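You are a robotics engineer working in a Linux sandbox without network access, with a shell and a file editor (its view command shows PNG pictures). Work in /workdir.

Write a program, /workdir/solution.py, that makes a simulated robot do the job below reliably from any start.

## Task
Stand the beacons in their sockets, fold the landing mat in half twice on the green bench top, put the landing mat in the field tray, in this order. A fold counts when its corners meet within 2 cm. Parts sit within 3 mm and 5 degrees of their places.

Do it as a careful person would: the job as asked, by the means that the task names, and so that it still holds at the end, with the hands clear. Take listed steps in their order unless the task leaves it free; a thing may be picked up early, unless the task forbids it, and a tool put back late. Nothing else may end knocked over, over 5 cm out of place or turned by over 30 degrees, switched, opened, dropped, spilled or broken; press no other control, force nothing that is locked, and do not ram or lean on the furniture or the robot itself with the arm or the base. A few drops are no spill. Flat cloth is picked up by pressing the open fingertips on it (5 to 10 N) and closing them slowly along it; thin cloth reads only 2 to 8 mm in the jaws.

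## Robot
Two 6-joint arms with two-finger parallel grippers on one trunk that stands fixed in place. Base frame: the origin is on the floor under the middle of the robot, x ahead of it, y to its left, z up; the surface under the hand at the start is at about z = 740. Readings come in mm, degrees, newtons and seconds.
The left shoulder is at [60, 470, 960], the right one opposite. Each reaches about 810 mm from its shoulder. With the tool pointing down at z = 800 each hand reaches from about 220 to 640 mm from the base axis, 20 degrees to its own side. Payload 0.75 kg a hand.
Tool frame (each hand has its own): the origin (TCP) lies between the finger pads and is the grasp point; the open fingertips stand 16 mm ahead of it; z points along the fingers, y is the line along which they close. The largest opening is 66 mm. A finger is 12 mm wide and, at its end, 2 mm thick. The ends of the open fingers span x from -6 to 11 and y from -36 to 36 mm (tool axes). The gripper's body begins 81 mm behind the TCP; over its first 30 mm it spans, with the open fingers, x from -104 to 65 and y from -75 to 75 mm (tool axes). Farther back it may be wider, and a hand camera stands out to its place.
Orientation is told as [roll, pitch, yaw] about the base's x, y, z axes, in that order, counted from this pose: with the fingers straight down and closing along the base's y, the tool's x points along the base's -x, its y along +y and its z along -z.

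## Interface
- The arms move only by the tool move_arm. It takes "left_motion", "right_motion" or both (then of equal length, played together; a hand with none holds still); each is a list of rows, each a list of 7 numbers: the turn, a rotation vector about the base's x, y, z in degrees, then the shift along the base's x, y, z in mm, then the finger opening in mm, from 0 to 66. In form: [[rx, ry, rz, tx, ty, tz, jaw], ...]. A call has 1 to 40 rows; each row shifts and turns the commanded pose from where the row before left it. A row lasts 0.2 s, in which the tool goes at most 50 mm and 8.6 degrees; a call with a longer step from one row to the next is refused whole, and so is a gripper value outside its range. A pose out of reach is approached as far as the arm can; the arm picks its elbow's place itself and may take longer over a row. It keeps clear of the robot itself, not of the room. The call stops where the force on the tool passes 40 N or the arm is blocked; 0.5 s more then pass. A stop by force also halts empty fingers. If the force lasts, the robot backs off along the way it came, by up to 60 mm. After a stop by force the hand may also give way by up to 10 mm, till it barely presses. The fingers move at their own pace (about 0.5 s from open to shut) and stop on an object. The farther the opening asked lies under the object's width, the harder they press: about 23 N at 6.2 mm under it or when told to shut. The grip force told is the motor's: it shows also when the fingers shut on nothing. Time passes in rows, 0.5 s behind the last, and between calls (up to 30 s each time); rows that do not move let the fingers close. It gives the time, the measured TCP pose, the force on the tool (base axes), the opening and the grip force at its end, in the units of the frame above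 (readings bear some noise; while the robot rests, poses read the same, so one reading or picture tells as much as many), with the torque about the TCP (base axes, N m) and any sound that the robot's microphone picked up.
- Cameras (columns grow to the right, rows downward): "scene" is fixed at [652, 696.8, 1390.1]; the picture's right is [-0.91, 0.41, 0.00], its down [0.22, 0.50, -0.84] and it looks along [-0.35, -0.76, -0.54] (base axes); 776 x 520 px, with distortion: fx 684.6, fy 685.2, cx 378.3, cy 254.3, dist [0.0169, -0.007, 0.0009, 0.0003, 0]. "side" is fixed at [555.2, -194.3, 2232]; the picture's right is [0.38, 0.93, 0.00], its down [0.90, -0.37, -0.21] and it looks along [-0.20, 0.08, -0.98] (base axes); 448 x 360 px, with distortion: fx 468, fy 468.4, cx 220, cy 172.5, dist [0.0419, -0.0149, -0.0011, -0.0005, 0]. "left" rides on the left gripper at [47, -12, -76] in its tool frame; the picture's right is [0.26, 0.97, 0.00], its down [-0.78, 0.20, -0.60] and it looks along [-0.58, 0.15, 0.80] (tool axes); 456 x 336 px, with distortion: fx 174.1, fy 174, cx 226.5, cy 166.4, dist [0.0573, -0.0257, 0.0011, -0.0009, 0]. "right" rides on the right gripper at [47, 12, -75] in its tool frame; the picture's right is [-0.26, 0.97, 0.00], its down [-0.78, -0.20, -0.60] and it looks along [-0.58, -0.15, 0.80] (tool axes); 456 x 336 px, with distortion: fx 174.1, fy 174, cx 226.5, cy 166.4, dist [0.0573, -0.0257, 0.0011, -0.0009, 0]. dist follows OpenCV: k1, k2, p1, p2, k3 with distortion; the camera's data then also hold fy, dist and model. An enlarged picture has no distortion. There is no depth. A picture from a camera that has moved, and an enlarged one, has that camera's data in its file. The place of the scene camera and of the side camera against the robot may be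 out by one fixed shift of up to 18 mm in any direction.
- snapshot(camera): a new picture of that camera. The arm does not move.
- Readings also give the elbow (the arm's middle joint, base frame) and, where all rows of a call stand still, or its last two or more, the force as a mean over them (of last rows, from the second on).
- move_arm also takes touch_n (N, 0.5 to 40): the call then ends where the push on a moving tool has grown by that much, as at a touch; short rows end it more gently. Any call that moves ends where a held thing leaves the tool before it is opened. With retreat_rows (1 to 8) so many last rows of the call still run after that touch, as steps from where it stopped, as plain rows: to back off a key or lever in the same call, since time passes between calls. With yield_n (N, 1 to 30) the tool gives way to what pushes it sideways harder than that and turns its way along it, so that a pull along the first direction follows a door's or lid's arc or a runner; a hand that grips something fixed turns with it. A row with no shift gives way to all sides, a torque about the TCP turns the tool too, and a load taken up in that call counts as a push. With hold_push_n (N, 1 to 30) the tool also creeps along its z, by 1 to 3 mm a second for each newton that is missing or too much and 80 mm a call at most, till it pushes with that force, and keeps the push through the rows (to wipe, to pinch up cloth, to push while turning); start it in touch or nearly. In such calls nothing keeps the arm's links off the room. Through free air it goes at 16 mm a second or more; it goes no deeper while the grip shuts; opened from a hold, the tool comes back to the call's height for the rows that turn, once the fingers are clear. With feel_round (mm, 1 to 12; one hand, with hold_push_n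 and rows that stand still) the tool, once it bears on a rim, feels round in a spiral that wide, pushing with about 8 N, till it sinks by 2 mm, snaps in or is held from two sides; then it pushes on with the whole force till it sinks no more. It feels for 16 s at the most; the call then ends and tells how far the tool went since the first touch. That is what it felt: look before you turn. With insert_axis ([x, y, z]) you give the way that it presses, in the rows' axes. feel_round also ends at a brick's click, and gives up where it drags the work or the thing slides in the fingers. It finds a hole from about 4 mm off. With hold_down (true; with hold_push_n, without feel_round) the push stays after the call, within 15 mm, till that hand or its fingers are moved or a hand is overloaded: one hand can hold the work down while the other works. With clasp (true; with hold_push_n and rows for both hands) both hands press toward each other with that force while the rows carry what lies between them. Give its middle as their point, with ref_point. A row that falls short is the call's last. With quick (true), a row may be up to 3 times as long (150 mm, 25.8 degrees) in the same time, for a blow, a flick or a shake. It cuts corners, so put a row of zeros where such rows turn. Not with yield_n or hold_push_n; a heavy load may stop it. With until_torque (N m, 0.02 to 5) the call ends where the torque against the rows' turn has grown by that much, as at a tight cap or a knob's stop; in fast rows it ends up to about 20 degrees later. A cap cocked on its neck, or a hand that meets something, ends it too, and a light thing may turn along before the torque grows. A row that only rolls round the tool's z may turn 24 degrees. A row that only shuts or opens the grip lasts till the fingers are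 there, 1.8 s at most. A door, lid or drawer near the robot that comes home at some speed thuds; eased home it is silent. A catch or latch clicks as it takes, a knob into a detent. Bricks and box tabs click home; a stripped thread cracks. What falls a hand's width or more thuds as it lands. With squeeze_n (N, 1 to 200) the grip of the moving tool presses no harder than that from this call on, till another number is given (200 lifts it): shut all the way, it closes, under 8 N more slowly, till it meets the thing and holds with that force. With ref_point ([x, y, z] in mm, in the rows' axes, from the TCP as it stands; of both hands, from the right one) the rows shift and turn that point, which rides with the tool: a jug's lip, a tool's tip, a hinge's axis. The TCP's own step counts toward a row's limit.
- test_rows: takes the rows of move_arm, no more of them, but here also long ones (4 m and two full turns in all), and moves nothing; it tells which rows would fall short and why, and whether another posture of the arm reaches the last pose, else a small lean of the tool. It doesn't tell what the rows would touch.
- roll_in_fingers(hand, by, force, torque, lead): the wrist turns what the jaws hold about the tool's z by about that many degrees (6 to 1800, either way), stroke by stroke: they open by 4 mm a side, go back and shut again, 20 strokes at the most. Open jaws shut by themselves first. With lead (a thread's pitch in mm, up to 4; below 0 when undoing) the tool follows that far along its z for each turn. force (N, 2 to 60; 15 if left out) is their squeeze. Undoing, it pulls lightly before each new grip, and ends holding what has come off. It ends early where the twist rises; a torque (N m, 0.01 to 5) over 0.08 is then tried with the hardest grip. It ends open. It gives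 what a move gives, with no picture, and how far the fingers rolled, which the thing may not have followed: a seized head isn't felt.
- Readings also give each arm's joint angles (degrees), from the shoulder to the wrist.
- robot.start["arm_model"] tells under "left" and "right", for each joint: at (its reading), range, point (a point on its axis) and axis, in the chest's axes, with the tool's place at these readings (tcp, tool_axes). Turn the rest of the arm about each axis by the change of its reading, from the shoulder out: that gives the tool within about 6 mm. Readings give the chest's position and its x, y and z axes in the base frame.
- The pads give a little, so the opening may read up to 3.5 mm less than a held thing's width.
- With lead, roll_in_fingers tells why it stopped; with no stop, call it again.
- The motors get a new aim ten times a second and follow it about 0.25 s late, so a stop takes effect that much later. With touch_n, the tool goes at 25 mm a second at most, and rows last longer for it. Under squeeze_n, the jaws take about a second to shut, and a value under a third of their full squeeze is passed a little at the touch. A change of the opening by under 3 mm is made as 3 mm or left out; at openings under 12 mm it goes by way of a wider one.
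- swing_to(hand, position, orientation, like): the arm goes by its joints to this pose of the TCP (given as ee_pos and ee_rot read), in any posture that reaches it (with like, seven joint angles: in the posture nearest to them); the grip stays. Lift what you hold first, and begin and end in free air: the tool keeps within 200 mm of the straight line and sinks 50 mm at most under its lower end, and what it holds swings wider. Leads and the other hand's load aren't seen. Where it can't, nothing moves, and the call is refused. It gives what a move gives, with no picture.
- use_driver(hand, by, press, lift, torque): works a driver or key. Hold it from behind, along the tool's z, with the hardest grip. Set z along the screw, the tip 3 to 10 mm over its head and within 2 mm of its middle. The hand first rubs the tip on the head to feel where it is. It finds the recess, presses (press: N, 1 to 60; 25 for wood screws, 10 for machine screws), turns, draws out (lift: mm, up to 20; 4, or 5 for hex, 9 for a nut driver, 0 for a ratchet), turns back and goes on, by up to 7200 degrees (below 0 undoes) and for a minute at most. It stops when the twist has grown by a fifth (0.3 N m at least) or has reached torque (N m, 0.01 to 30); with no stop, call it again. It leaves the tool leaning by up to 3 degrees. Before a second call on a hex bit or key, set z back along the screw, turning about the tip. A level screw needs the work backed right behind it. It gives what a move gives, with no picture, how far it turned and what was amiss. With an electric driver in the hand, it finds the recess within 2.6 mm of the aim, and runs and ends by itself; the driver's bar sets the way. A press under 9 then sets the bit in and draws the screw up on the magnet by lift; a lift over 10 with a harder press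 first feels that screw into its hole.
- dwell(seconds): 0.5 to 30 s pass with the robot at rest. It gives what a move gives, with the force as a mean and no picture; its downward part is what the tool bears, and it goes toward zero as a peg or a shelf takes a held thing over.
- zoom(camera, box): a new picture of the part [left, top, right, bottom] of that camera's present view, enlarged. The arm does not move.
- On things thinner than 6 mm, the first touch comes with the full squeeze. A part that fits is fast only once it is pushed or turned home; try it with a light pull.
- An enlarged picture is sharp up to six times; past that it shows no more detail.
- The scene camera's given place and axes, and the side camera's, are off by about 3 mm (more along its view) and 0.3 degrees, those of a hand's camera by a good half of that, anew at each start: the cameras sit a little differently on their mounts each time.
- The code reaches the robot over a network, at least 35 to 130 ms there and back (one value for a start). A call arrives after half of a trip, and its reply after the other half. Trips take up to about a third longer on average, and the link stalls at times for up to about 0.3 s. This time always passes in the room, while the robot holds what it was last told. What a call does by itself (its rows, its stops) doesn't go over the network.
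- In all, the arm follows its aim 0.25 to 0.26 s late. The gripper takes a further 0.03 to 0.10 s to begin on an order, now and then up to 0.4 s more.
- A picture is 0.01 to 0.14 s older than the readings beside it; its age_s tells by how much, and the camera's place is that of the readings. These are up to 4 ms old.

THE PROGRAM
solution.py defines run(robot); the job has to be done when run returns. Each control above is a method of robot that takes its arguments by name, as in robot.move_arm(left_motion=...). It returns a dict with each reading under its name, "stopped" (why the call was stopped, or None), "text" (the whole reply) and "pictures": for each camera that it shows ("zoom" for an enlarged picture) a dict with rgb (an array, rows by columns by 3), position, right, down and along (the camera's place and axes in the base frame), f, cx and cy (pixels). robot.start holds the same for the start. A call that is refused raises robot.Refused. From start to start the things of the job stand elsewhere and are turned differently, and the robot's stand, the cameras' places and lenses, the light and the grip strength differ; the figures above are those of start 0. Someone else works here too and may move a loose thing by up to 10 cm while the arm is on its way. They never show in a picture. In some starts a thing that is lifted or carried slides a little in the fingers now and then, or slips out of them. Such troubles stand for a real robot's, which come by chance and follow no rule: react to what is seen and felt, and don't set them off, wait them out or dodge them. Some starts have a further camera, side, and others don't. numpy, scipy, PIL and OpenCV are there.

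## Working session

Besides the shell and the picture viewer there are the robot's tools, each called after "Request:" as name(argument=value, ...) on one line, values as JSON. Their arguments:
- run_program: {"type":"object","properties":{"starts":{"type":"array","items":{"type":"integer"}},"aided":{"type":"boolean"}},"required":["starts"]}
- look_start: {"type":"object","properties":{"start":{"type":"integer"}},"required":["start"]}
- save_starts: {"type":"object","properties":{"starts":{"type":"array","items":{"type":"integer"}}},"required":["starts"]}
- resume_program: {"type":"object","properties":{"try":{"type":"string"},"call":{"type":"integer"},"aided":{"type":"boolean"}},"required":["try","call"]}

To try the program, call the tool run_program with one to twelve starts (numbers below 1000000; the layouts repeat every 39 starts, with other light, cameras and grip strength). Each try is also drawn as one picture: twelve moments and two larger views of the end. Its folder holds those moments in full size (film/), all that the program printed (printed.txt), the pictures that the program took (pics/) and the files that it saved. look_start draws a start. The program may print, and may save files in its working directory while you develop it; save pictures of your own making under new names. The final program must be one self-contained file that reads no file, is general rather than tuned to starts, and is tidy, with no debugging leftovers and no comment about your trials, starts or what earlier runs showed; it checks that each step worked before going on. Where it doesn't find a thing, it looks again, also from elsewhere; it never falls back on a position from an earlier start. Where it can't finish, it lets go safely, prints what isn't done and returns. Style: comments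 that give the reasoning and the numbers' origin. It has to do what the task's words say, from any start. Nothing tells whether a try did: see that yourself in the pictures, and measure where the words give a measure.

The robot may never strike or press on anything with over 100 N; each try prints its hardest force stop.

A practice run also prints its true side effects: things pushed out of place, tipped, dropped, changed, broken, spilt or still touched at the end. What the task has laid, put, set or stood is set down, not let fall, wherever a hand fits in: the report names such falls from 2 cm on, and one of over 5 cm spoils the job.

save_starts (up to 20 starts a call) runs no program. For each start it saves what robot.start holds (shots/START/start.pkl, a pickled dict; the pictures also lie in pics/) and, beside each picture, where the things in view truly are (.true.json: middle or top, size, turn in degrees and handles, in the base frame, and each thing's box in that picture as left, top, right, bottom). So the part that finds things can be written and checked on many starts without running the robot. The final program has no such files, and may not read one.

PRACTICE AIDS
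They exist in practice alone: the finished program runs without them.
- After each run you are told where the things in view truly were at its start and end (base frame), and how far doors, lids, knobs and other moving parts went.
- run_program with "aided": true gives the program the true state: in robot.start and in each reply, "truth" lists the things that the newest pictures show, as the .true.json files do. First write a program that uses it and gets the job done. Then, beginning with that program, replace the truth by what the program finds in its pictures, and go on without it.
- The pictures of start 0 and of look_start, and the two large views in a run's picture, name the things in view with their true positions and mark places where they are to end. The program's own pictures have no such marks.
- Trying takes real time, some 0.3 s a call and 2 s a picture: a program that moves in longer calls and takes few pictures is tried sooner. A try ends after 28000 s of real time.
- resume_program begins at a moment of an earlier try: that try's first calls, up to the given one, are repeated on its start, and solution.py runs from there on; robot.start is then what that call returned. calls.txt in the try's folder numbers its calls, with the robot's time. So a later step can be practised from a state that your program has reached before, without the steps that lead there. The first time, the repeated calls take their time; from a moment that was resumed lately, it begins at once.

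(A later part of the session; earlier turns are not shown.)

```bash
cd /workdir && sed -n '/def fold_over/,/def squeeze/p' dev/old_60_036.py; cat dev/e24.py; for d in runs/028_*; do echo "== $d"; grep -E "^(VAR|FOLD1|BEFORE|F2=|GAVE)" $d/log.txt | cut -c1-170; done
```

```text
    def fold_over(self, targets, length, over):
        """Bring the held edge over the far one, `length` of cloth away, along an arc about the
        crease that is to form. `targets` are the far corners, each with its way out, for the hands
        that look for them; `over(back, height)` gives both poses that far short of the targets."""
        rig = self.rig

        def arc(angle):
            forward, height = (length / 2 - 14) * way(angle)
            return length / 2 - forward, height

        for points, radius in (((arc(100), arc(80)), 70), ((arc(50),), 45), (((36, 58),), 22)):
            self.move([over(*point) for point in points], step=22.0)
            for side, (guess, outward) in targets.items():
                tip = corner_near(rig.hand_view(side)[0], guess, outward, radius)
                targets[side] = guess if tip is None else tip, outward
                say('AIM', side, tip is not None, rnd(targets[side][0]), 'nearest true', rnd(min(own()[:, :2] - targets[side][0], key=norm)))  #DEV

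    def lower(self, over, back, height):
        self.move([over(back + 6, 30)], step=18.0)
        self.move([over(back, height + 5)])
        self.rig.settle(over(back, height), within=2.5, degrees=2, tries=2)
        self.check(SIDES)
        dev_state(self.rig, 'BEFORE', hands=['right']); say('  off', rnd([self.rig.pose(s).p - over(back, height)[s].p for s in SIDES]))  #DEV

    def wipe(self, jaws, shift):
        """Let go and brush the pleat over, so that it is not left to chance which way it falls."""
        rig = self.rig
        rig.set_jaws(dict.fromkeys(SIDES, jaws))
        goals = {side: rig.pose(side).shifted(shift) for side in SIDES}
        if rig.go(goals, step=9.0):
            for side in SIDES:
                rig.go({side: goals[side]}, step=9.0)
        dev_state(rig, 'WIPED', hands=['right'])  #DEV
        rig.rise(SIDES, 90, 20.0)

    def fold_once(self):
        holds = self.take_near_edge()
        span = MAT - sum(hold.inset for hold in holds.values())
        far = self.spread(span - 3)
        targets = {side: (far[side], np.array([1.0, out])) for side, out in OUTWARD.items()}
        tabs = {"left": holds["left"].inset - 4, "right": holds["right"].inset - 4}

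        def along():
            return unit(targets["left"][0] - targets["right"][0])

        def over(back, height):
            extra = max(0.0, norm(targets["left"][0] - targets["right"][0]) - sum(tabs.values()) - span) / 2
            return {side: reaching(side, at_height(targets[side][0] - out * (tabs[side] + extra) * along()
                                                   + (back - DEV['ahead'][side]) * left_of(along()), BENCH + height),
                                   tool_axes(heading_of(-out * along()))) for side, out in OUTWARD.items()}

        self.fold_over(targets, MAT - holds["left"].bite, over)
        self.lower(over, 11, 9)
        self.wipe(10, at_height(-36 * left_of(along()), 0))

    def end_holds(self, strip):
        """The strip is only 180 mm wide. The right hand stands on its open corner; the left leans
        in from the robot's side to the crease, as far as it takes to clear the right."""
        corners = sorted((c.tip for c in strip.corners()), key=lambda p: p[1])
        (crease, pair), far_end = sorted(corners[:2], key=lambda p: p[0]), corners[2:]
        lengthwise = unit(sum(far_end) - crease - pair)
        across = -left_of(lengthwise)

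        def holds(left, right):
            return {"left": Hold(crease + 15 * across, across, lengthwise, 0.0, left, DEV['jaws2'], outside=3.0),
                    "right": Hold(pair, across, lengthwise, -15.0, right, DEV['jaws2'], outside=3.0)}

        def margin(holds):
            poses = {side: hold.pose() for side, hold in holds.items()}
            return min(gap_between(*poses.values()) - 10, stand_clearance(poses["left"]),
                       *(reach_to_spare(*item) + 5 for item in poses.items()), 16)

        holds = max((holds(left, right) for right in range(0, -21, -4) for left in range(16, 43, 2)), key=margin)
        say('F2 holds', rnd([h.edge for h in holds.values()]), [h.lean for h in holds.values()], 'gap', rnd(gap_between(holds["left"].pose(), holds["right"].pose())), 'spare', rnd([reach_to_spare(s, holds[s].pose()) for s in SIDES]), 'stand', rnd(stand_clearance(holds['left'].pose())))  #DEV
        return holds

    def fold_again(self, strip):
        """The right hand cannot reach the strip's left end, so the strip is first drawn to the right."""
        rig = self.rig
        holds = self.end_holds(strip)
        rig.go({side: hold.pose(130).shifted([0, 110 * OUTWARD[side], 0]) for side, hold in holds.items()}, step=48.0)
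        DEV['down'] = True  #DEV
        holds = self.pincher.take(holds)
        DEV['down'] = False; brief(rig, 'EASED', 'right')  #DEV
        hold, grip = holds["right"], rig.tips("right")[:2]
        width = (grip - rig.tips("left")[:2]) @ hold.along
        offsets = {"left": -0.985 * width * hold.along, "right": 0.0}

        def both(point, height, tilt=0.0):
            tilts = {"left": 0.0, "right": tilt}
            return {side: reaching(side, at_height(point + offsets[side], BENCH + height),
                                   turn(-tilts[side] * hold.axis) @ tool_axes(heading_of(hold.along), holds[side].lean),
                                   sideways=True) for side in SIDES}

        drawn = grip - (grip[1] + 165) * hold.inward
        self.move([both((grip + drawn) / 2, 55), both(drawn, 100)], step=20.0)
        dev_state(rig, 'DRAWN', hands=['right'])  #DEV
        targets = {"right": (drawn + 235 * hold.inward - hold.inset * hold.along, hold.inward + hold.along)}

        def over(back, height):
            return both(targets["right"][0] + (hold.inset + 7) * hold.along - back * hold.inward, height,
                        DEV['tilt'] * np.clip(1.2 - back / 160, 0, 1))

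        self.fold_over(targets, MAT - 8 - hold.bite, over)
        self.lower(over, -4, DEV['low2'])
        self.wipe(DEV['open2'], at_height(-DEV['wipe2'][0] * hold.inward, DEV['wipe2'][1]))

    def squeeze(self, tip, inward, by, floor=BENCH, sides=SIDES):
STARTS = [1, 17, 3, 6, 7, 20, 11, 14, 16, 19, 24, 33]
def run(robot):
    try: job(robot)
    except Trouble as t: say('GAVE UP', t); print('GAVE UP', t)
def job(robot):
    n = STARTS.index(which(robot)); DEV['quiet'] = True
    DEV['jaws2'] = 56.0; DEV['ahead'] = dict(left=0, right=5)
    DEV['tilt'], DEV['low2'], DEV['wipe2'] = ((40, 10, (44, 26)), (0, 12, (38, 3)))[n % 2]
    DEV['open2'] = (12, 20)[n // 2 % 2]; DEV['over'] = (44, 60)[n // 6]
    say('VAR tilt', DEV['tilt'], 'open2', DEV['open2'], 'over', DEV['over'])
    rig = Rig(robot); room = Room(rig); room.survey(); set_frame(room, room.look_at_mat())
    Beacons(rig, room).run(); say('BEACONS done', rig.readings['clock'])
    f = Folding(rig, room)
    f.fold_once()
    strip = f.look((200, -200), (600, 320)); t = own(); dev_state(rig, 'F1', (270, -140), (520, 280))
    say('FOLD1 err', rnd(t[0] - t[3]), rnd(t[1] - t[2]), 'open', opened())
    f.fold_again(strip)
    def look(tag, low=(200, -260), high=(560, 200)):
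        packet = f.look(low, high); c = packet.outline.mean(0); dev_state(rig, tag, c - 125, c + 125); report(tag + '='); return packet
    packet = look('F2')
    if spread(own()) > 120: raise Trouble('fold 2')
    f.stow(packet, way(90)); c = room.tray.middle; look('IN', c - 140, c + 140)
== runs/028_start1
VAR 54.0 -8.0 back 50
BEFORE [[440, 86, 23], [435, -258, 8], [436, -257, 0], [442, 97, 0]] tips [[436, 80, 8], [436, -240, 9]] far 353 open 0.44
FOLD1 err [-3, -4, 12] [-4, -3, 10] open 0.44
BEFORE2 [[449, 39, 1], [450, 35, 8], [311, -37, 22], [439, 43, 0]] tips [[361, 209, 138], [448, 42, 9]] far 152 open 0.16
F2= [[37, 9, 3], [43, 16, 5], [-107, -38, 19], [26, 12, 0]] at [411, 0] spread 160 flat 159 open 0.17
GAVE UP fold 2
== runs/028_start11
VAR 54.0 -8.0 back 65
BEFORE [[458, 96, 19], [449, -239, 8], [456, -244, 0], [456, 102, 1]] tips [[457, 89, 11], [451, -226, 10]] far 346 open 0.46
FOLD1 err [14, 1, 0] [-8, 7, 10] open 0.45
BEFORE2 [[442, 35, 2], [430, 98, 7], [434, 115, 2], [429, 22, 0]] tips [[327, 267, 138], [432, 106, 5]] far 93 open 0.19
F2= [[5, -17, 2], [-1, 17, 5], [5, 29, 0], [-8, -29, 0]] at [434, 48] spread 60 flat 60 open 0.17
== runs/028_start14
VAR 66.0 -8.0 back 65
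BEFORE [[427, 72, 11], [399, -261, 11], [405, -267, 0], [433, 78, 0]] tips [[426, 63, 9], [400, -245, 9]] far 346 open 0.43
FOLD1 err [-6, 2, 14] [-20, 4, 5] open 0.44
BEFORE2 [[420, 10, 14], [396, 81, 5], [422, 87, 5], [419, 2, 0]] tips [[318, 244, 137], [403, 83, 11]] far 84 open 0.17
F2= [[2, -27, 13], [-15, 25, 4], [13, 32, 0], [0, -30, 0]] at [413, 18] spread 62 flat 62 open 0.16
== runs/028_start16
VAR 66.0 3.0 back 65
BEFORE [[422, 93, 10], [432, -236, 32], [434, -255, 0], [427, 100, 2]] tips [[422, 79, 8], [430, -230, 10]] far 354 open 0.4
FOLD1 err [5, -4, 12] [-8, 14, 27] open 0.41
BEFORE2 [[430, 2, 11], [406, 87, 32], [410, 102, 9], [422, 6, 0]] tips [[324, 260, 138], [397, 102, 12]] far 96 open 0.18
F2= [[8, -34, 11], [-5, 20, 21], [-3, 39, 0], [0, -25, 0]] at [419, 23] spread 75 flat 74 open 0.17
== runs/028_start17
VAR 66.0 -8.0 back 50
BEFORE [[432, 107, 15], [430, -248, 8], [421, -246, 0], [437, 111, 0]] tips [[431, 98, 9], [427, -230, 10]] far 356 open 0.43
FOLD1 err [-7, -5, 11] [-1, 0, 1] open 0.42
BEFORE2 [[444, 58, 19], [429, 76, 6], [330, 7, 16], [429, 57, 0]] tips [[332, 265, 138], [417, 107, 12]] far 112 open 0.18
F2= [[44, 10, 13], [21, 10, 6], [-83, -35, 19], [18, 14, 0]] at [410, 32] spread 135 flat 135 open 0.17
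GAVE UP fold 2
== runs/028_start19
VAR 54.0 -8.0 plain 65
BEFORE [[448, 99, 15], [436, -255, 10], [431, -256, 0], [450, 98, 0]] tips [[446, 90, 9], [436, -238, 10]] far 355 open 0.43
FOLD1 err [16, -1, 7] [-2, 7, 2] open 0.46
BEFORE2 [[460, 38, 4], [439, 86, 15], [291, 39, 16], [438, 41, 0]] tips [[348, 272, 137], [440, 98, 8]] far 147 open 0.19
F2= [[53, -12, 4], [33, 31, 7], [-116, -11, 15], [31, -9, 0]] at [407, 50] spread 169 flat 169 open 0.19
GAVE UP fold 2
== runs/028_start20
VAR 66.0 3.0 plain 50
BEFORE [[430, 91, 8], [423, -241, 11], [414, -246, 0], [432, 99, 0]] tips [[428, 83, 7], [428, -226, 10]] far 344 open 0.45
FOLD1 err [1, -2, 5] [-9, 9, 14] open 0.43
BEFORE2 [[418, 42, 5], [408, 92, 26], [417, 102, 7], [417, 32, 0]] tips [[323, 264, 138], [412, 103, 11]] far 70 open 0.17
F2= [[2, -22, 5], [-5, 18, 14], [2, 35, 1], [0, -30, 0]] at [415, 61] spread 65 flat 65 open 0.18
== runs/028_start24
VAR 66.0 -8.0 plain 65
BEFORE [[434, 91, 27], [407, -252, 9], [403, -255, 0], [437, 100, 0]] tips [[433, 86, 10], [406, -237, 9]] far 356 open 0.44
FOLD1 err [14, -2, 5] [3, 2, 10] open 0.42
BEFORE2 [[431, 23, 5], [421, 90, 3], [422, 100, 12], [414, 28, 0]] tips [[332, 264, 138], [423, 102, 10]] far 73 open 0.17
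F2= [[9, -35, 6], [-2, 27, 2], [0, 39, 10], [-8, -31, 0]] at [422, 60] spread 76 flat 76 open 0.17
== runs/028_start3
VAR 66.0 3.0 back 50
BEFORE [[471, 86, 6], [452, -253, 9], [451, -254, 0], [472, 99, 3]] tips [[468, 75, 6], [454, -242, 8]] far 352 open 0.46
FOLD1 err [7, -8, 10] [6, 0, 9] open 0.47
BEFORE2 [[458, 35, 0], [447, 92, 24], [444, 95, 19], [451, 33, 0]] tips [[355, 258, 135], [449, 92, 14]] far 64 open 0.18
F2= [[8, -15, 1], [-4, 14, 14], [-3, 15, 6], [0, -15, 0]] at [451, 42] spread 34 flat 32 open 0.17
== runs/028_start33
VAR 66.0 3.0 plain 65
BEFORE [[446, 83, 15], [433, -255, 10], [428, -256, 0], [446, 92, 7]] tips [[446, 78, 9], [433, -236, 9]] far 349 open 0.44
FOLD1 err [9, -4, 9] [0, 2, 12] open 0.44
BEFORE2 [[446, 20, 9], [423, 85, 24], [429, 92, 12], [434, 16, 0]] tips [[342, 259, 137], [431, 92, 13]] far 77 open 0.17
F2= [[12, -33, 9], [-6, 30, 31], [-4, 41, 19], [-1, -37, 0]] at [435, 53] spread 80 flat 78 open 0.18
GAVE UP fold 2
== runs/028_start6
VAR 54.0 -8.0 plain 50
BEFORE [[400, 82, 15], [385, -259, 15], [381, -257, 0], [407, 92, 7]] tips [[397, 71, 9], [385, -241, 9]] far 350 open 0.42
FOLD1 err [-13, -6, 7] [-6, -5, 5] open 0.39
BEFORE2 [[380, 46, 8], [383, 39, 10], [332, -31, 13], [392, 45, 0]] tips [[308, 206, 138], [379, 44, 13]] far 97 open 0.15
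F2= [[7, 23, 2], [9, 9, 5], [-36, -53, 12], [21, 21, 0]] at [372, 24] spread 94 flat 94 open 0.15
GAVE UP fold 2
== runs/028_start7
VAR 66.0 -8.0 plain 50
BEFORE [[430, 89, 18], [422, -253, 12], [424, -259, 0], [440, 99, 0]] tips [[428, 81, 8], [423, -233, 9]] far 358 open 0.42
FOLD1 err [-6, 10, 6] [-1, 3, 7] open 0.41
BEFORE2 [[438, 45, 6], [435, 30, 4], [307, -48, 25], [430, 31, 0]] tips [[360, 195, 137], [429, 43, 17]] far 147 open 0.16
F2= [[36, 33, 0], [32, 9, 1], [-95, -61, 25], [28, 18, 0]] at [402, 13] spread 163 flat 161 open 0.16
GAVE UP fold 2
```

```bash
cd /workdir && grep -h "^LAID " runs/037_*/log.txt | cut -c1-160; grep -h "^HANG1" runs/037_start{1,3,7,11,16,24}/log.txt | cut -c1-160; grep -h "^DRAWN" runs/030_*/log.txt | cut -c1-160; cat dev/mock.py; cat build.py
```

```text
LAID [[294, 127, 130], [289, -229, 133], [555, -229, 0], [555, 106, 0]] tips [[290, 118, 124], [291, -218, 130]] far 334 open 0.73
LAID [[287, 122, 126], [293, -225, 144], [561, -223, 2], [550, 121, 0]] tips [[288, 116, 118], [293, -217, 131]] far 345 open 0.74
LAID [[288, 129, 123], [290, -235, 129], [555, -228, 0], [546, 121, 0]] tips [[290, 118, 124], [289, -218, 128]] far 349 open 0.74
LAID [[535, 121, 333], [542, -228, 327], [587, -201, 18], [535, 121, 19]] tips [[540, 112, 326], [538, -211, 328]] far 325 open 0.09
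LAID [[290, 130, 130], [293, -236, 131], [535, -223, 0], [528, 113, 0]] tips [[291, 120, 124], [292, -216, 132]] far 335 open 0.66
LAID [[288, 125, 126], [291, -232, 128], [555, -226, 2], [547, 121, 0]] tips [[289, 116, 120], [291, -217, 128]] far 347 open 0.74
LAID [[290, 123, 125], [287, -234, 143], [522, -229, 0], [514, 114, 1]] tips [[291, 118, 120], [289, -218, 131]] far 342 open 0.62
LAID [[290, 125, 130], [294, -231, 132], [543, -235, 0], [548, 118, 0]] tips [[292, 120, 121], [292, -218, 129]] far 352 open 0.73
LAID [[292, 126, 110], [285, -213, 141], [562, -218, 1], [551, 128, 0]] tips [[287, 115, 121], [290, -212, 126]] far 346 open 0.76
LAID [[287, 129, 119], [290, -236, 129], [551, -225, 0], [533, 107, 3]] tips [[291, 119, 118], [289, -217, 127]] far 333 open 0.69
LAID [[285, 126, 127], [289, -233, 130], [542, -227, 0], [522, 116, 9]] tips [[285, 117, 125], [287, -215, 130]] far 343 open 0.67
LAID [[292, 126, 128], [288, -237, 130], [546, -231, 0], [542, 114, 0]] tips [[289, 116, 125], [288, -215, 128]] far 344 open 0.73
HANG1 [[240, 118, 380], [233, -226, 367], [273, -215, 52], [252, 112, 59]] tips [[235, 111, 372], [235, -210, 362]] far 327 open 0.11
HANG1 [[244, 125, 363], [228, -210, 381], [256, -213, 50], [251, 129, 60]] tips [[237, 111, 372], [235, -210, 366]] far 342 open 0.08
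HANG1 [[238, 121, 375], [238, -230, 365], [266, -220, 66], [264, 109, 66]] tips [[234, 111, 371], [236, -210, 364]] far 328 open 0.11
HANG1 [[233, 117, 381], [235, -221, 376], [265, -210, 52], [259, 123, 65]] tips [[235, 110, 373], [233, -209, 362]] far 333 open 0.12
HANG1 [[233, 118, 385], [243, -232, 378], [281, -212, 72], [214, 116, 72]] tips [[233, 114, 374], [237, -213, 375]] far 334 open 0.08
HANG1 [[233, 116, 380], [236, -226, 368], [269, -222, 63], [244, 122, 62]] tips [[235, 110, 372], [235, -212, 364]] far 344 open 0.12
DRAWN [[425, 67, 5], [481, -161, 142], [478, -161, 128], [424, 72, 0]] tips [[335, -194, 127], [466, -159, 129]] far 271 open 0.33
DRAWN [[390, 85, 0], [434, -159, 152], [422, -210, 98], [384, 85, 0]] tips [[303, -184, 122], [438, -158, 129]] far 312 open 0.35
DRAWN [[383, 67, 4], [425, -165, 147], [400, -218, 132], [375, 83, 0]] tips [[285, -184, 114], [414, -159, 127]] far 329 open 0.33
DRAWN [[410, 70, 2], [439, -162, 147], [429, -162, 128], [410, 70, 0]] tips [[296, -179, 113], [426, -159, 129]] far 265 open 0.31
DRAWN [[421, 67, 2], [460, -165, 140], [452, -162, 127], [429, 73, 0]] tips [[320, -181, 134], [444, -159, 127]] far 268 open 0.33
DRAWN [[427, 87, 10], [446, -158, 134], [459, -158, 134], [433, 93, 0]] tips [[314, -180, 110], [445, -156, 129]] far 285 open 0.34
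DRAWN [[395, 96, 2], [418, -165, 154], [427, -163, 129], [407, 100, 0]] tips [[281, -181, 114], [414, -160, 129]] far 293 open 0.33
DRAWN [[441, 84, 2], [478, -159, 151], [470, -156, 130], [439, 83, 0]] tips [[342, -185, 112], [467, -158, 128]] far 274 open 0.32
DRAWN [[357, 95, 2], [411, -159, 144], [400, -160, 130], [363, 108, 0]] tips [[271, -167, 113], [407, -157, 130]] far 300 open 0.31
DRAWN [[372, 75, 2], [441, -161, 136], [460, -159, 130], [380, 82, 0]] tips [[313, -185, 117], [446, -156, 127]] far 285 open 0.3
DRAWN [[420, 63, 1], [453, -160, 139], [464, -160, 134], [425, 71, 0]] tips [[324, -183, 143], [447, -157, 127]] far 269 open 0.32
"""Dry run of the cloth code on an ideal robot with drawn pictures: catches typos only."""
import sys, os, pickle, numpy as np
os.makedirs('/tmp/mock', exist_ok=True); os.chdir('/tmp/mock'); os.system('rm -f *')
exec(open('/workdir/solution.py').read())
st = pickle.load(open('/workdir/shots/1/start.pkl', 'rb'))
SH = dict(flat=[(301, 219), (331, -110), (660, -80), (630, 250)], strip=[(300, 125), (300, -225), (455, -225), (455, 125)], packet=[(300, 10), (300, -130), (455, -130), (455, 10)], laid=[(268, 125), (268, -225), (590, -225), (590, 125)])
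class Fake:
    class Refused(Exception): pass
    def __init__(s):
        s.start = dict(st); s.r = {k: v for k, v in st.items() if k != 'pictures'}; s.shape = 'flat'; s.start['truth'] = s.truth(); s.tq = 0
        s.cam = {}
        for h in SIDES:
            p, R = s.pose(h); c = st['pictures'][h]
            s.cam[h] = R.T @ (np.array(c['position']) - p), np.array([c[k] for k in ('right', 'down', 'along')]) @ R
    def truth(s): return [dict(name='landing mat', own_corners=[[*p, 740] for p in (SH[s.shape] if s.shape != 'packet' else [(435, 10), (405, 0), (415, -10), (420, 5)])], top_z=750, lies_open=.5)]
    def pose(s, h): return np.array(s.r[h + '_ee_pos'], float), Rotation.from_euler('xyz', s.r[h + '_ee_rot'], degrees=True).as_matrix() @ FINGERS_DOWN
    def move_arm(s, left_motion=None, right_motion=None, **o):
        assert left_motion is None or right_motion is None or len(left_motion) == len(right_motion)
        for h, rows in zip(SIDES, (left_motion, right_motion)):
            if rows is None: continue
            assert 1 <= len(rows) <= 40; p, R = s.pose(h)
            for r in rows:
                assert norm(r[:3]) <= 8.6 and norm(r[3:6]) <= 50 and 0 <= r[6] <= 66, r
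                p = p + r[3:6]; R = turn(r[:3]) @ R
            if 'hold_push_n' in o: p[2] = 740 - 16 * R[2, 2]
            w = np.array(rows[0][:3]); s.r[h + '_torque'] = list(-0.4 * unit(w) * (R[:, 2] @ np.cross(unit(w), UP) < 0))
            s.r[h + '_ee_pos'] = list(p); s.r[h + '_ee_rot'] = list(Rotation.from_matrix(R @ FINGERS_DOWN).as_euler('xyz', degrees=True))
            s.r[h + '_opening'] = max(rows[-1][6], 1.7); s.r[h + '_finger_force'] = 16; n = len(rows)
        s.r['clock'] += 0.2 * n + 0.5
        if left_motion and right_motion and s.r['left_opening'] < 2:
            if s.shape == 'flat' and s.r['left_ee_pos'][2] > 1000: s.shape = 'laid' if DEV.get('f1') == 'mid' else 'strip'
            if s.shape == 'laid' and s.r['left_ee_pos'][0] > 400 and 810 < s.r['left_ee_pos'][2] < 850: s.shape = 'strip'
            if s.shape == 'strip' and norm(s.pose("left")[0] - s.pose("right")[0]) < 160 and s.r["left_ee_pos"][2] > 840 and s.r['right_opening'] < 2: s.shape = 'packet'
        if s.shape == 'drag' and s.r['left_opening'] > 5: s.shape = 'packet'
        return dict(s.r, stopped=None, text='')
    def dwell(s, seconds): return dict(s.r, stopped=None, text='')
    def draw(s, c):
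        v = View(c); w, h = v.size; u, t = np.meshgrid(np.arange(w * 1.), np.arange(h * 1.)); P = v.on_plane(np.c_[u.ravel(), t.ravel()])[:, :2]
        q = np.array(SH[s.shape], float); d = np.min([(P - a) @ left_of(unit(b - a)) for a, b in zip(q, np.roll(q, -1, 0))], 0)
        im = np.where((d > 8)[:, None], [230, 105, 50], np.where((d > 0)[:, None], [60, 60, 62], [90, 125, 108]))
        return dict(c, rgb=im.reshape(h, w, 3).astype(np.uint8))
    def snapshot(s, camera):
        c = dict(st['pictures'][camera])
        if camera in SIDES:
            p, R = s.pose(camera); c['position'] = p + R @ s.cam[camera][0]; c['right'], c['down'], c['along'] = s.cam[camera][1] @ R.T
        return dict(pictures={camera: s.draw(c)}, truth=s.truth())
    def zoom(s, camera, box):
        c = dict(st['pictures'][camera]); k = c['rgb'].shape[1] / (box[2] - box[0]); c.update(f=c['f'] * k, fy=c['f'] * k, cx=(c['cx'] - box[0]) * k, cy=(c['cy'] - box[1]) * k, dist=[0] * 5)
        return dict(pictures={'zoom': s.draw(c)}, truth=s.truth())
def survey(self): self.rig.park(); self.rig.fixed_view(self.main); self.tray = Tray(np.array([273., -445]), way(0))
Room.survey = survey; Room.look_at_tray = lambda self: None; Beacons.run = lambda self: None; Beacons.check = lambda self: None
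if 'STARTS' in globals():
    for n in map(int, sys.argv[1:] or [0]):
        which = lambda robot: STARTS[n]; run(Fake())
else: run(Fake())
#!/usr/bin/env python3
"""build.py [final] [extra files]: joins src/ into solution.py"""
import sys, glob, re
final = 'final' in sys.argv
extra = [a for a in sys.argv[1:] if a.endswith('.py')]
out = ''
for f in sorted(glob.glob('/workdir/src/*.py')):
    if final and '_dev' in f: continue
    out += open(f).read()
for f in extra: out += '\n\n' + open(f).read()
if final: out = ''.join(l for l in out.splitlines(True) if '#DEV' not in l)
dest = '/workdir/dev/lib.py' if 'lib' in sys.argv else '/workdir/solution.py'
open(dest, 'w').write(out); compile(out, dest, 'exec'); print(dest, len(out.splitlines()), 'lines')
```

```bash
cd /workdir && ls && wc -l src/*.py && cat src/60_fold.py
```

```text
__pycache__
build.py
dev
pics
runs
shots
solution.py
src
start0
view
   79 src/05_dev.py
  156 src/10_geometry.py
  252 src/20_vision.py
  196 src/22_kit.py
   64 src/25_mat.py
  181 src/30_rig.py
   86 src/35_room.py
  257 src/40_beacons.py
  162 src/50_pinch.py
  255 src/60_fold.py
 1688 total


# ---------------------------------------------------------------- steps 2 and 3: the mat

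OPEN_EDGE = 300.0      # x of the strip's open edge: a hand that leans there clears the robot's stand
MIDLINE = -50.0        # y of the strip's middle: both hands can reach it


def on_outline(mat, point, outward):
    """Where the line from a point leaves the mat."""
    d = mat.outline - point
    return point + np.max(d[np.abs(d @ left_of(outward)) < 3] @ outward) * outward


class Folding:
    """Spreads the mat, folds it twice and takes it to the tray. The mat lies rumpled, with a
    corner turned over, so it is first hung up by its near edge and laid down flat."""

    def __init__(self, rig, room):
        self.rig, self.room = rig, room
        self.pincher = Pincher(rig, room)

    def look(self, *region):
        self.rig.park()
        mat = self.room.look_at_mat(*region)
        if mat.outline is None:
            raise Trouble("the mat was not found")
        return mat

    def move(self, poses, **options):
        """Carry the mat through a list of poses of both hands."""
        self.rig.follow({side: [pose[side] for pose in poses] for side in poses[0]}, **options)
        self.check(poses[0])

    def check(self, sides):
        if any(self.rig.opening(side) < CLOTH for side in sides):
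            raise Trouble("the mat slipped out of the fingers")

    # ---- spreading

    @staticmethod
    def near_holds(mat):
        corners = sorted(sorted(mat.corners(), key=lambda c: c.tip[0])[:2], key=lambda c: -c.tip[1])
        return {side: Hold(c.tip, way(heading_of(c.inward) - 45 * OUTWARD[side]),
                           way(heading_of(c.inward) + 45 * OUTWARD[side]), jaws={'left': 54.0, 'right': PINCH_JAWS}[side]).within_reach(side)
                for side, c in zip(SIDES, corners)}

    def draw_clear(self, mat, holds, lack):
        """Draw the mat away from the robot's stand by a fingertip on its far side; pushing it
        would crease it."""
        rig = self.rig
        far = sorted(sorted(mat.corners(), key=lambda c: c.tip[0])[2:], key=lambda c: -c.tip[1])
        point = far[0].tip + 85 * unit(far[1].tip - far[0].tip) + 26 * unit(holds["left"].tip - far[0].tip)
        pull = unit(sum(max(lack[side], 0) * unit(point - holds[side].tip) for side in SIDES))
        pull = at_height(pull * (max(lack.values()) + 22) / pull[0], 0)
        point = at_height(point, BENCH + 1)
        pose = tips_at(point, reaching("left", point + pull, tool_axes(heading_of(point - SHOULDER["left"]))).R)
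        rig.go({"left": pose.shifted(100 * UP)}, step=48.0, jaws={"left": 14})
        rig.hand_view("left", self.room.marks)
        for height in (45, 16):
            rig.go({"left": pose.shifted(height * UP)})
        rig.hold_still(["left"], 10, hold_push_n=4, insert_axis=DOWN)
        rig.go({"left": rig.pose("left").shifted(pull)}, step=10.0, hold_push_n=4, insert_axis=DOWN)
        rig.rise(["left"], 80, 30.0)
        say('PREDRAG', rnd(list(lack.values())), rnd(point), rnd(pull))  #DEV

    def take_near_edge(self):
        for _ in range(4):
            mat = self.look()
            holds = self.near_holds(mat)
            lack = {side: 9 - stand_clearance(hold.pose()) for side, hold in holds.items()}
            if max(lack.values()) < 0:
                return self.pincher.take(holds)
            self.draw_clear(mat, holds, lack)
        raise Trouble("the mat lies too close to the robot")

    @staticmethod
    def abreast(span, x, height):
        """Both hands side by side, `span` apart, as they hold the mat's full width."""
        return {side: reaching(side, np.array([x, MIDLINE + out * span / 2, BENCH + height]), tool_axes(-90 * out))
                for side, out in OUTWARD.items()}

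    def carry(self, span, points, step):
        self.move([self.abreast(span, *point) for point in points], step=step)

    def spread(self, span):
        """Hang the mat up, far out, and draw it toward the robot so that it lands edge first."""
        rig = self.rig
        self.move([{side: rig.pose(side).shifted([30, 0, 130]) for side in SIDES}], step=30.0)
        self.move([self.abreast(span - 20, 420, 300), self.abreast(span - 10, 490, 375), self.abreast(span, 590, 365)], step=30.0)
        rig.hold_still(SIDES, 5)
        self.carry(span, ((487, 285), (390, 220), (290, 130)), 25.0)

    # ---- folding

    def let_go(self, jaws):
        self.rig.set_jaws(dict.fromkeys(SIDES, jaws))
        self.rig.rise(SIDES, 90, 20.0)

    def fold_once(self):
        rig = self.rig
        holds = self.take_near_edge()
        span = MAT - sum(hold.inset for hold in holds.values()) - 3
        self.spread(span)
        dev_state(rig, 'LAID')  #DEV
        if DEV['f1'] == 'mid':
            return self.fold_by_middle(span)
        self.carry(span, ((255, 250), (OPEN_EDGE - 68, 365)), 20.0)
        rig.hold_still(SIDES, 6)
        dev_state(rig, 'HANG1')  #DEV
        self.carry(span, ((OPEN_EDGE + 35, 285), (OPEN_EDGE + 132, 220), (OPEN_EDGE + 210, 150)), 25.0)
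        dev_state(rig, 'HALF', (230, -270), (420, 170))  #DEV
        targets = {side: np.array([OPEN_EDGE, MIDLINE + out * (MAT / 2 - 5)]) for side, out in OUTWARD.items()}
        tabs = {side: hold.inset for side, hold in holds.items()}
        half = (MAT - holds["left"].bite) / 2

        def over(back, height):
            edge = targets["left"] - targets["right"]
            along, extra = unit(edge), max(0.0, norm(edge) - sum(tabs.values()) - span - 3) / 2
            return {side: reaching(side, at_height(targets[side] - out * (tabs[side] + extra) * along - back * left_of(along), BENCH + height),
                                   tool_axes(heading_of(-out * along))) for side, out in OUTWARD.items()}

        def arc(angle):
            forward, height = (half - 14) * way(angle)
            return half - forward, height

        for points, radius in (((arc(100), arc(80)), 80), ((arc(50),), 45), (((36, 58),), 22)):
            self.move([over(*point) for point in points], step=22.0)
            for side, out in OUTWARD.items():
                tip = corner_near(rig.hand_view(side)[0], targets[side], np.array([-1.0, out]), radius)
                targets[side] = targets[side] if tip is None else tip
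                say('AIM', side, tip is not None, rnd(targets[side]), 'nearest true', rnd(min(own()[:, :2] - targets[side], key=norm)))  #DEV
        self.move([over(10, 30)], step=18.0)
        self.move([over(4, 13)])
        rig.settle(over(4, 8), within=2.5, degrees=2, tries=2)
        dev_state(rig, 'BEFORE', hands=['right'])  #DEV
        self.let_go(12)

    def fold_by_middle(self, span):
        rig = self.rig
        self.carry(span, ((270, 60), (268, 14)), 20.0)
        rig.settle(self.abreast(span, 268, 8), within=3, degrees=2, tries=2)
        dev_state(rig, 'BEFORE')  #DEV
        self.let_go(12)
        mat = self.look((200, -320), (680, 220))
        dev_state(rig, 'FLAT', (240, -250), (620, 150))  #DEV
        corners = sorted((c.tip for c in mat.corners()), key=lambda p: -p[1])
        holds = {}
        for side, ends in zip(SIDES, (corners[:2], corners[2:])):
            near, far = sorted(ends, key=lambda p: p[0])
            lengthwise = unit(far - near)
            inward = -OUTWARD[side] * left_of(lengthwise)
            holds[side] = Hold(on_outline(mat, (near + far) / 2, -inward) + 13 * inward, inward, lengthwise, 0.0, jaws=54.0, on_edge=False).within_reach(side)
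        self.pincher.take(holds)
        say('  mids', rnd((own()[0] + own()[3]) / 2), rnd((own()[1] + own()[2]) / 2))  #DEV
        span = norm((rig.tips("left") - rig.tips("right"))[:2]) + 2
        x = (rig.tips("left")[0] + rig.tips("right")[0]) / 2
        self.carry(span, ((x, 80), (x - 30, 165), (OPEN_EDGE - 60, 165)), 20.0)
        rig.hold_still(SIDES, 4)
        dev_state(rig, 'HANG1')  #DEV
        self.carry(span, ((OPEN_EDGE + 10, 112), (OPEN_EDGE + 65, 72), (OPEN_EDGE + 118, 30)), 20.0)
        rig.settle(self.abreast(span, OPEN_EDGE + 135, 10), within=4, degrees=3, tries=2)
        dev_state(rig, 'LAID1')  #DEV
        self.let_go(20)

    def middle_holds(self, strip, lift):
        """The strip is only 155 mm wide. The right hand stands near its crease; the left leans in
        from the robot's side, as far as it takes to clear the right."""
        corners = sorted((c.tip for c in strip.corners()), key=lambda p: p[1])
        (open_r, crease_r), (open_l, crease_l) = (sorted(two, key=lambda p: p[0]) for two in (corners[:2], corners[2:]))
        lengthwise = unit(crease_l + open_l - crease_r - open_r)
        across = -left_of(lengthwise)
        near, far = (open_l + open_r) / 2 + DEV['depth'] * across, on_outline(strip, (crease_l + crease_r) / 2, across) - 15 * across

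        def holds(left, right):
            return {"left": Hold(near, across, lengthwise, 0.0, left, DEV['midjaws'], on_edge=False),
                    "right": Hold(far, across, lengthwise, 0.0, right, 54.0, on_edge=False)}

        def margin(holds):
            left, right = (hold.pose() for hold in holds.values())
            return min(gap_between(left, right) - 14, gap_between(left, right.shifted(lift * UP)) - 14, stand_clearance(left),
                       reach_to_spare("left", left), reach_to_spare("right", right), 14)

        holds = max((holds(left, right) for right in range(0, -21, -4) for left in range(16, 43, 2)), key=margin)
        say('F2 holds', rnd([h.edge for h in holds.values()]), [h.lean for h in holds.values()], 'margin', rnd(margin(holds)), 'gap', rnd(gap_between(holds["left"].pose(), holds["right"].pose(lift))), 'spare', rnd([reach_to_spare(s, holds[s].pose()) for s in SIDES]), 'stand', rnd(stand_clearance(holds['left'].pose())), 'true mid', rnd((own()[0] + own()[1]) / 2), rnd((own()[2] + own()[3]) / 2))  #DEV
        return holds

    def fold_again(self, strip):
        rig = self.rig
        holds = self.middle_holds(strip, DEV['lift'])
        rig.go({"left": holds["left"].pose(130).shifted([0, 200, 0]), "right": holds["right"].pose(130)}, step=48.0)
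        self.pincher.take({"right": holds["right"]})
        rig.rise(["right"], DEV['lift'], 12.0)
        dev_state(rig, 'RIDGE', holds['left'].edge - [40, 190], holds['left'].edge + [150, 190])  #DEV
        self.pincher.take({"left": holds["left"]})
        dev_state(rig, 'BOTH')  #DEV
        span, (x, y) = norm((rig.tips("left") - rig.tips("right"))[:2]) + 3, rig.tips("left")[:2]

        def both(y, height):
            return {side: reaching(side, np.array([x + (side == "right") * span, y, BENCH + height]), tool_axes(0, holds[side].lean), True)
                    for side in SIDES}

        self.move([both(y, 70)], step=20.0)
        self.move([both(y, 165), both(60, 165)], step=25.0)
        rig.settle(both(60, 165), within=4, degrees=3, tries=2)
        dev_state(rig, 'HANG2', (x - 60, 0), (x + 160, 120))  #DEV
        for y, height in ((5, 120), (-50, 80), (-105, 34)):
            self.move([both(y, height)], step=20.0)
        rig.settle(both(-120, 12), within=4, degrees=3, tries=2)
        dev_state(rig, 'LAID2')  #DEV
        self.let_go(20)

    def squeeze(self, tip, inward, jaws, floor=BENCH, sides=SIDES):
        """With the outer finger on a corner that stands out, shut the fingers."""
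        rig = self.rig
        options = [(side, Hold(tip + jaws / 2 * inward, sense * left_of(inward), inward, 0.0, jaws=jaws, tilt=0.0, floor=floor, on_edge=False).within_reach(side))
                   for side in sides for sense in (1, -1) if sense * left_of(inward) @ unit(tip - SHOULDER[side][:2]) > -0.3]
        side, hold = min(options, key=lambda o: abs(o[1].lean) + 20 * max(0, 18 - reach_to_spare(o[0], o[1].pose())))
        self.pincher.press(self.pincher.come_down({side: hold}))
        brief(rig, 'DOWN %s %s %.0f off %s tilt %.1f T %.2f' % (side, rnd(inward, 2), jaws, rnd(rig.tips(side)[:2] - hold.edge), np.degrees(np.arcsin(rig.pose(side).R[:, 2] @ at_height(inward, 0))), np.array(rig.readings[side + "_torque"]) @ hold.axis), side)  #DEV
        rig.play({side: [(np.zeros(3), np.zeros(3), jaw) for jaw in (*np.arange(jaws - 4, 13, -4), 0, 0)]},
                 hold_push_n=PUSH, insert_axis=DOWN)
        brief(rig, 'SHUT %.1f' % rig.opening(side), side)  #DEV
        rig.rise([side], floor - BENCH + 9, 10.0)
        rig.set_jaws({side: 14})
        rig.rise([side], 70, 20.0)
        self.room.forget_mat()

    # ---- into the tray

    def stow(self, packet):
        """Taken by its last crease, the packet trails with its layers in place."""
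        rig, room = self.rig, self.room
        corners = sorted((c.tip for c in packet.corners()), key=lambda p: p[1])
        near, far = sorted(corners[:2], key=lambda p: p[0])
        along = way(np.clip(heading_of(far - near), -25, 25))
        inward = left_of(along)
        depth = (np.mean(corners[2:], 0) - (near + far) / 2) @ inward
        room.look_at_tray()
        self.pincher.take({"right": Hold((near + far) / 2, along, inward, 0.0, jaws=34.0, tilt=0.0, outside=6.0).within_reach("right")}, level=False)
        tray, start = room.tray, rig.tips("right")[:2] - room.tray.middle
        start = np.array([start @ tray.ahead, start @ left_of(tray.ahead)])
        end = np.array([12.0, -(depth / 2 + 12)])

        def at(left, height):
            ahead = np.interp(left, (end[1], start[1]), (end[0], start[0]))
            return {"right": tips_at(at_height(tray.middle + ahead * tray.ahead + left * left_of(tray.ahead), BENCH + height),
                                     tool_axes(heading_of(tray.ahead)))}

        dev_state(rig, 'SPINE'); report('S0=')  #DEV
        rig.rise(["right"], 22)
        self.move([at(min(235, start[1] - 10), 26), at(150, 54), at(0, 54), at(end[1] + 15, 36)], step=15.0)
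        rig.settle(at(end[1], 16), within=3, degrees=2)
        rig.set_jaws({"right": 20})
        rig.rise(["right"], 90, 20.0)
```

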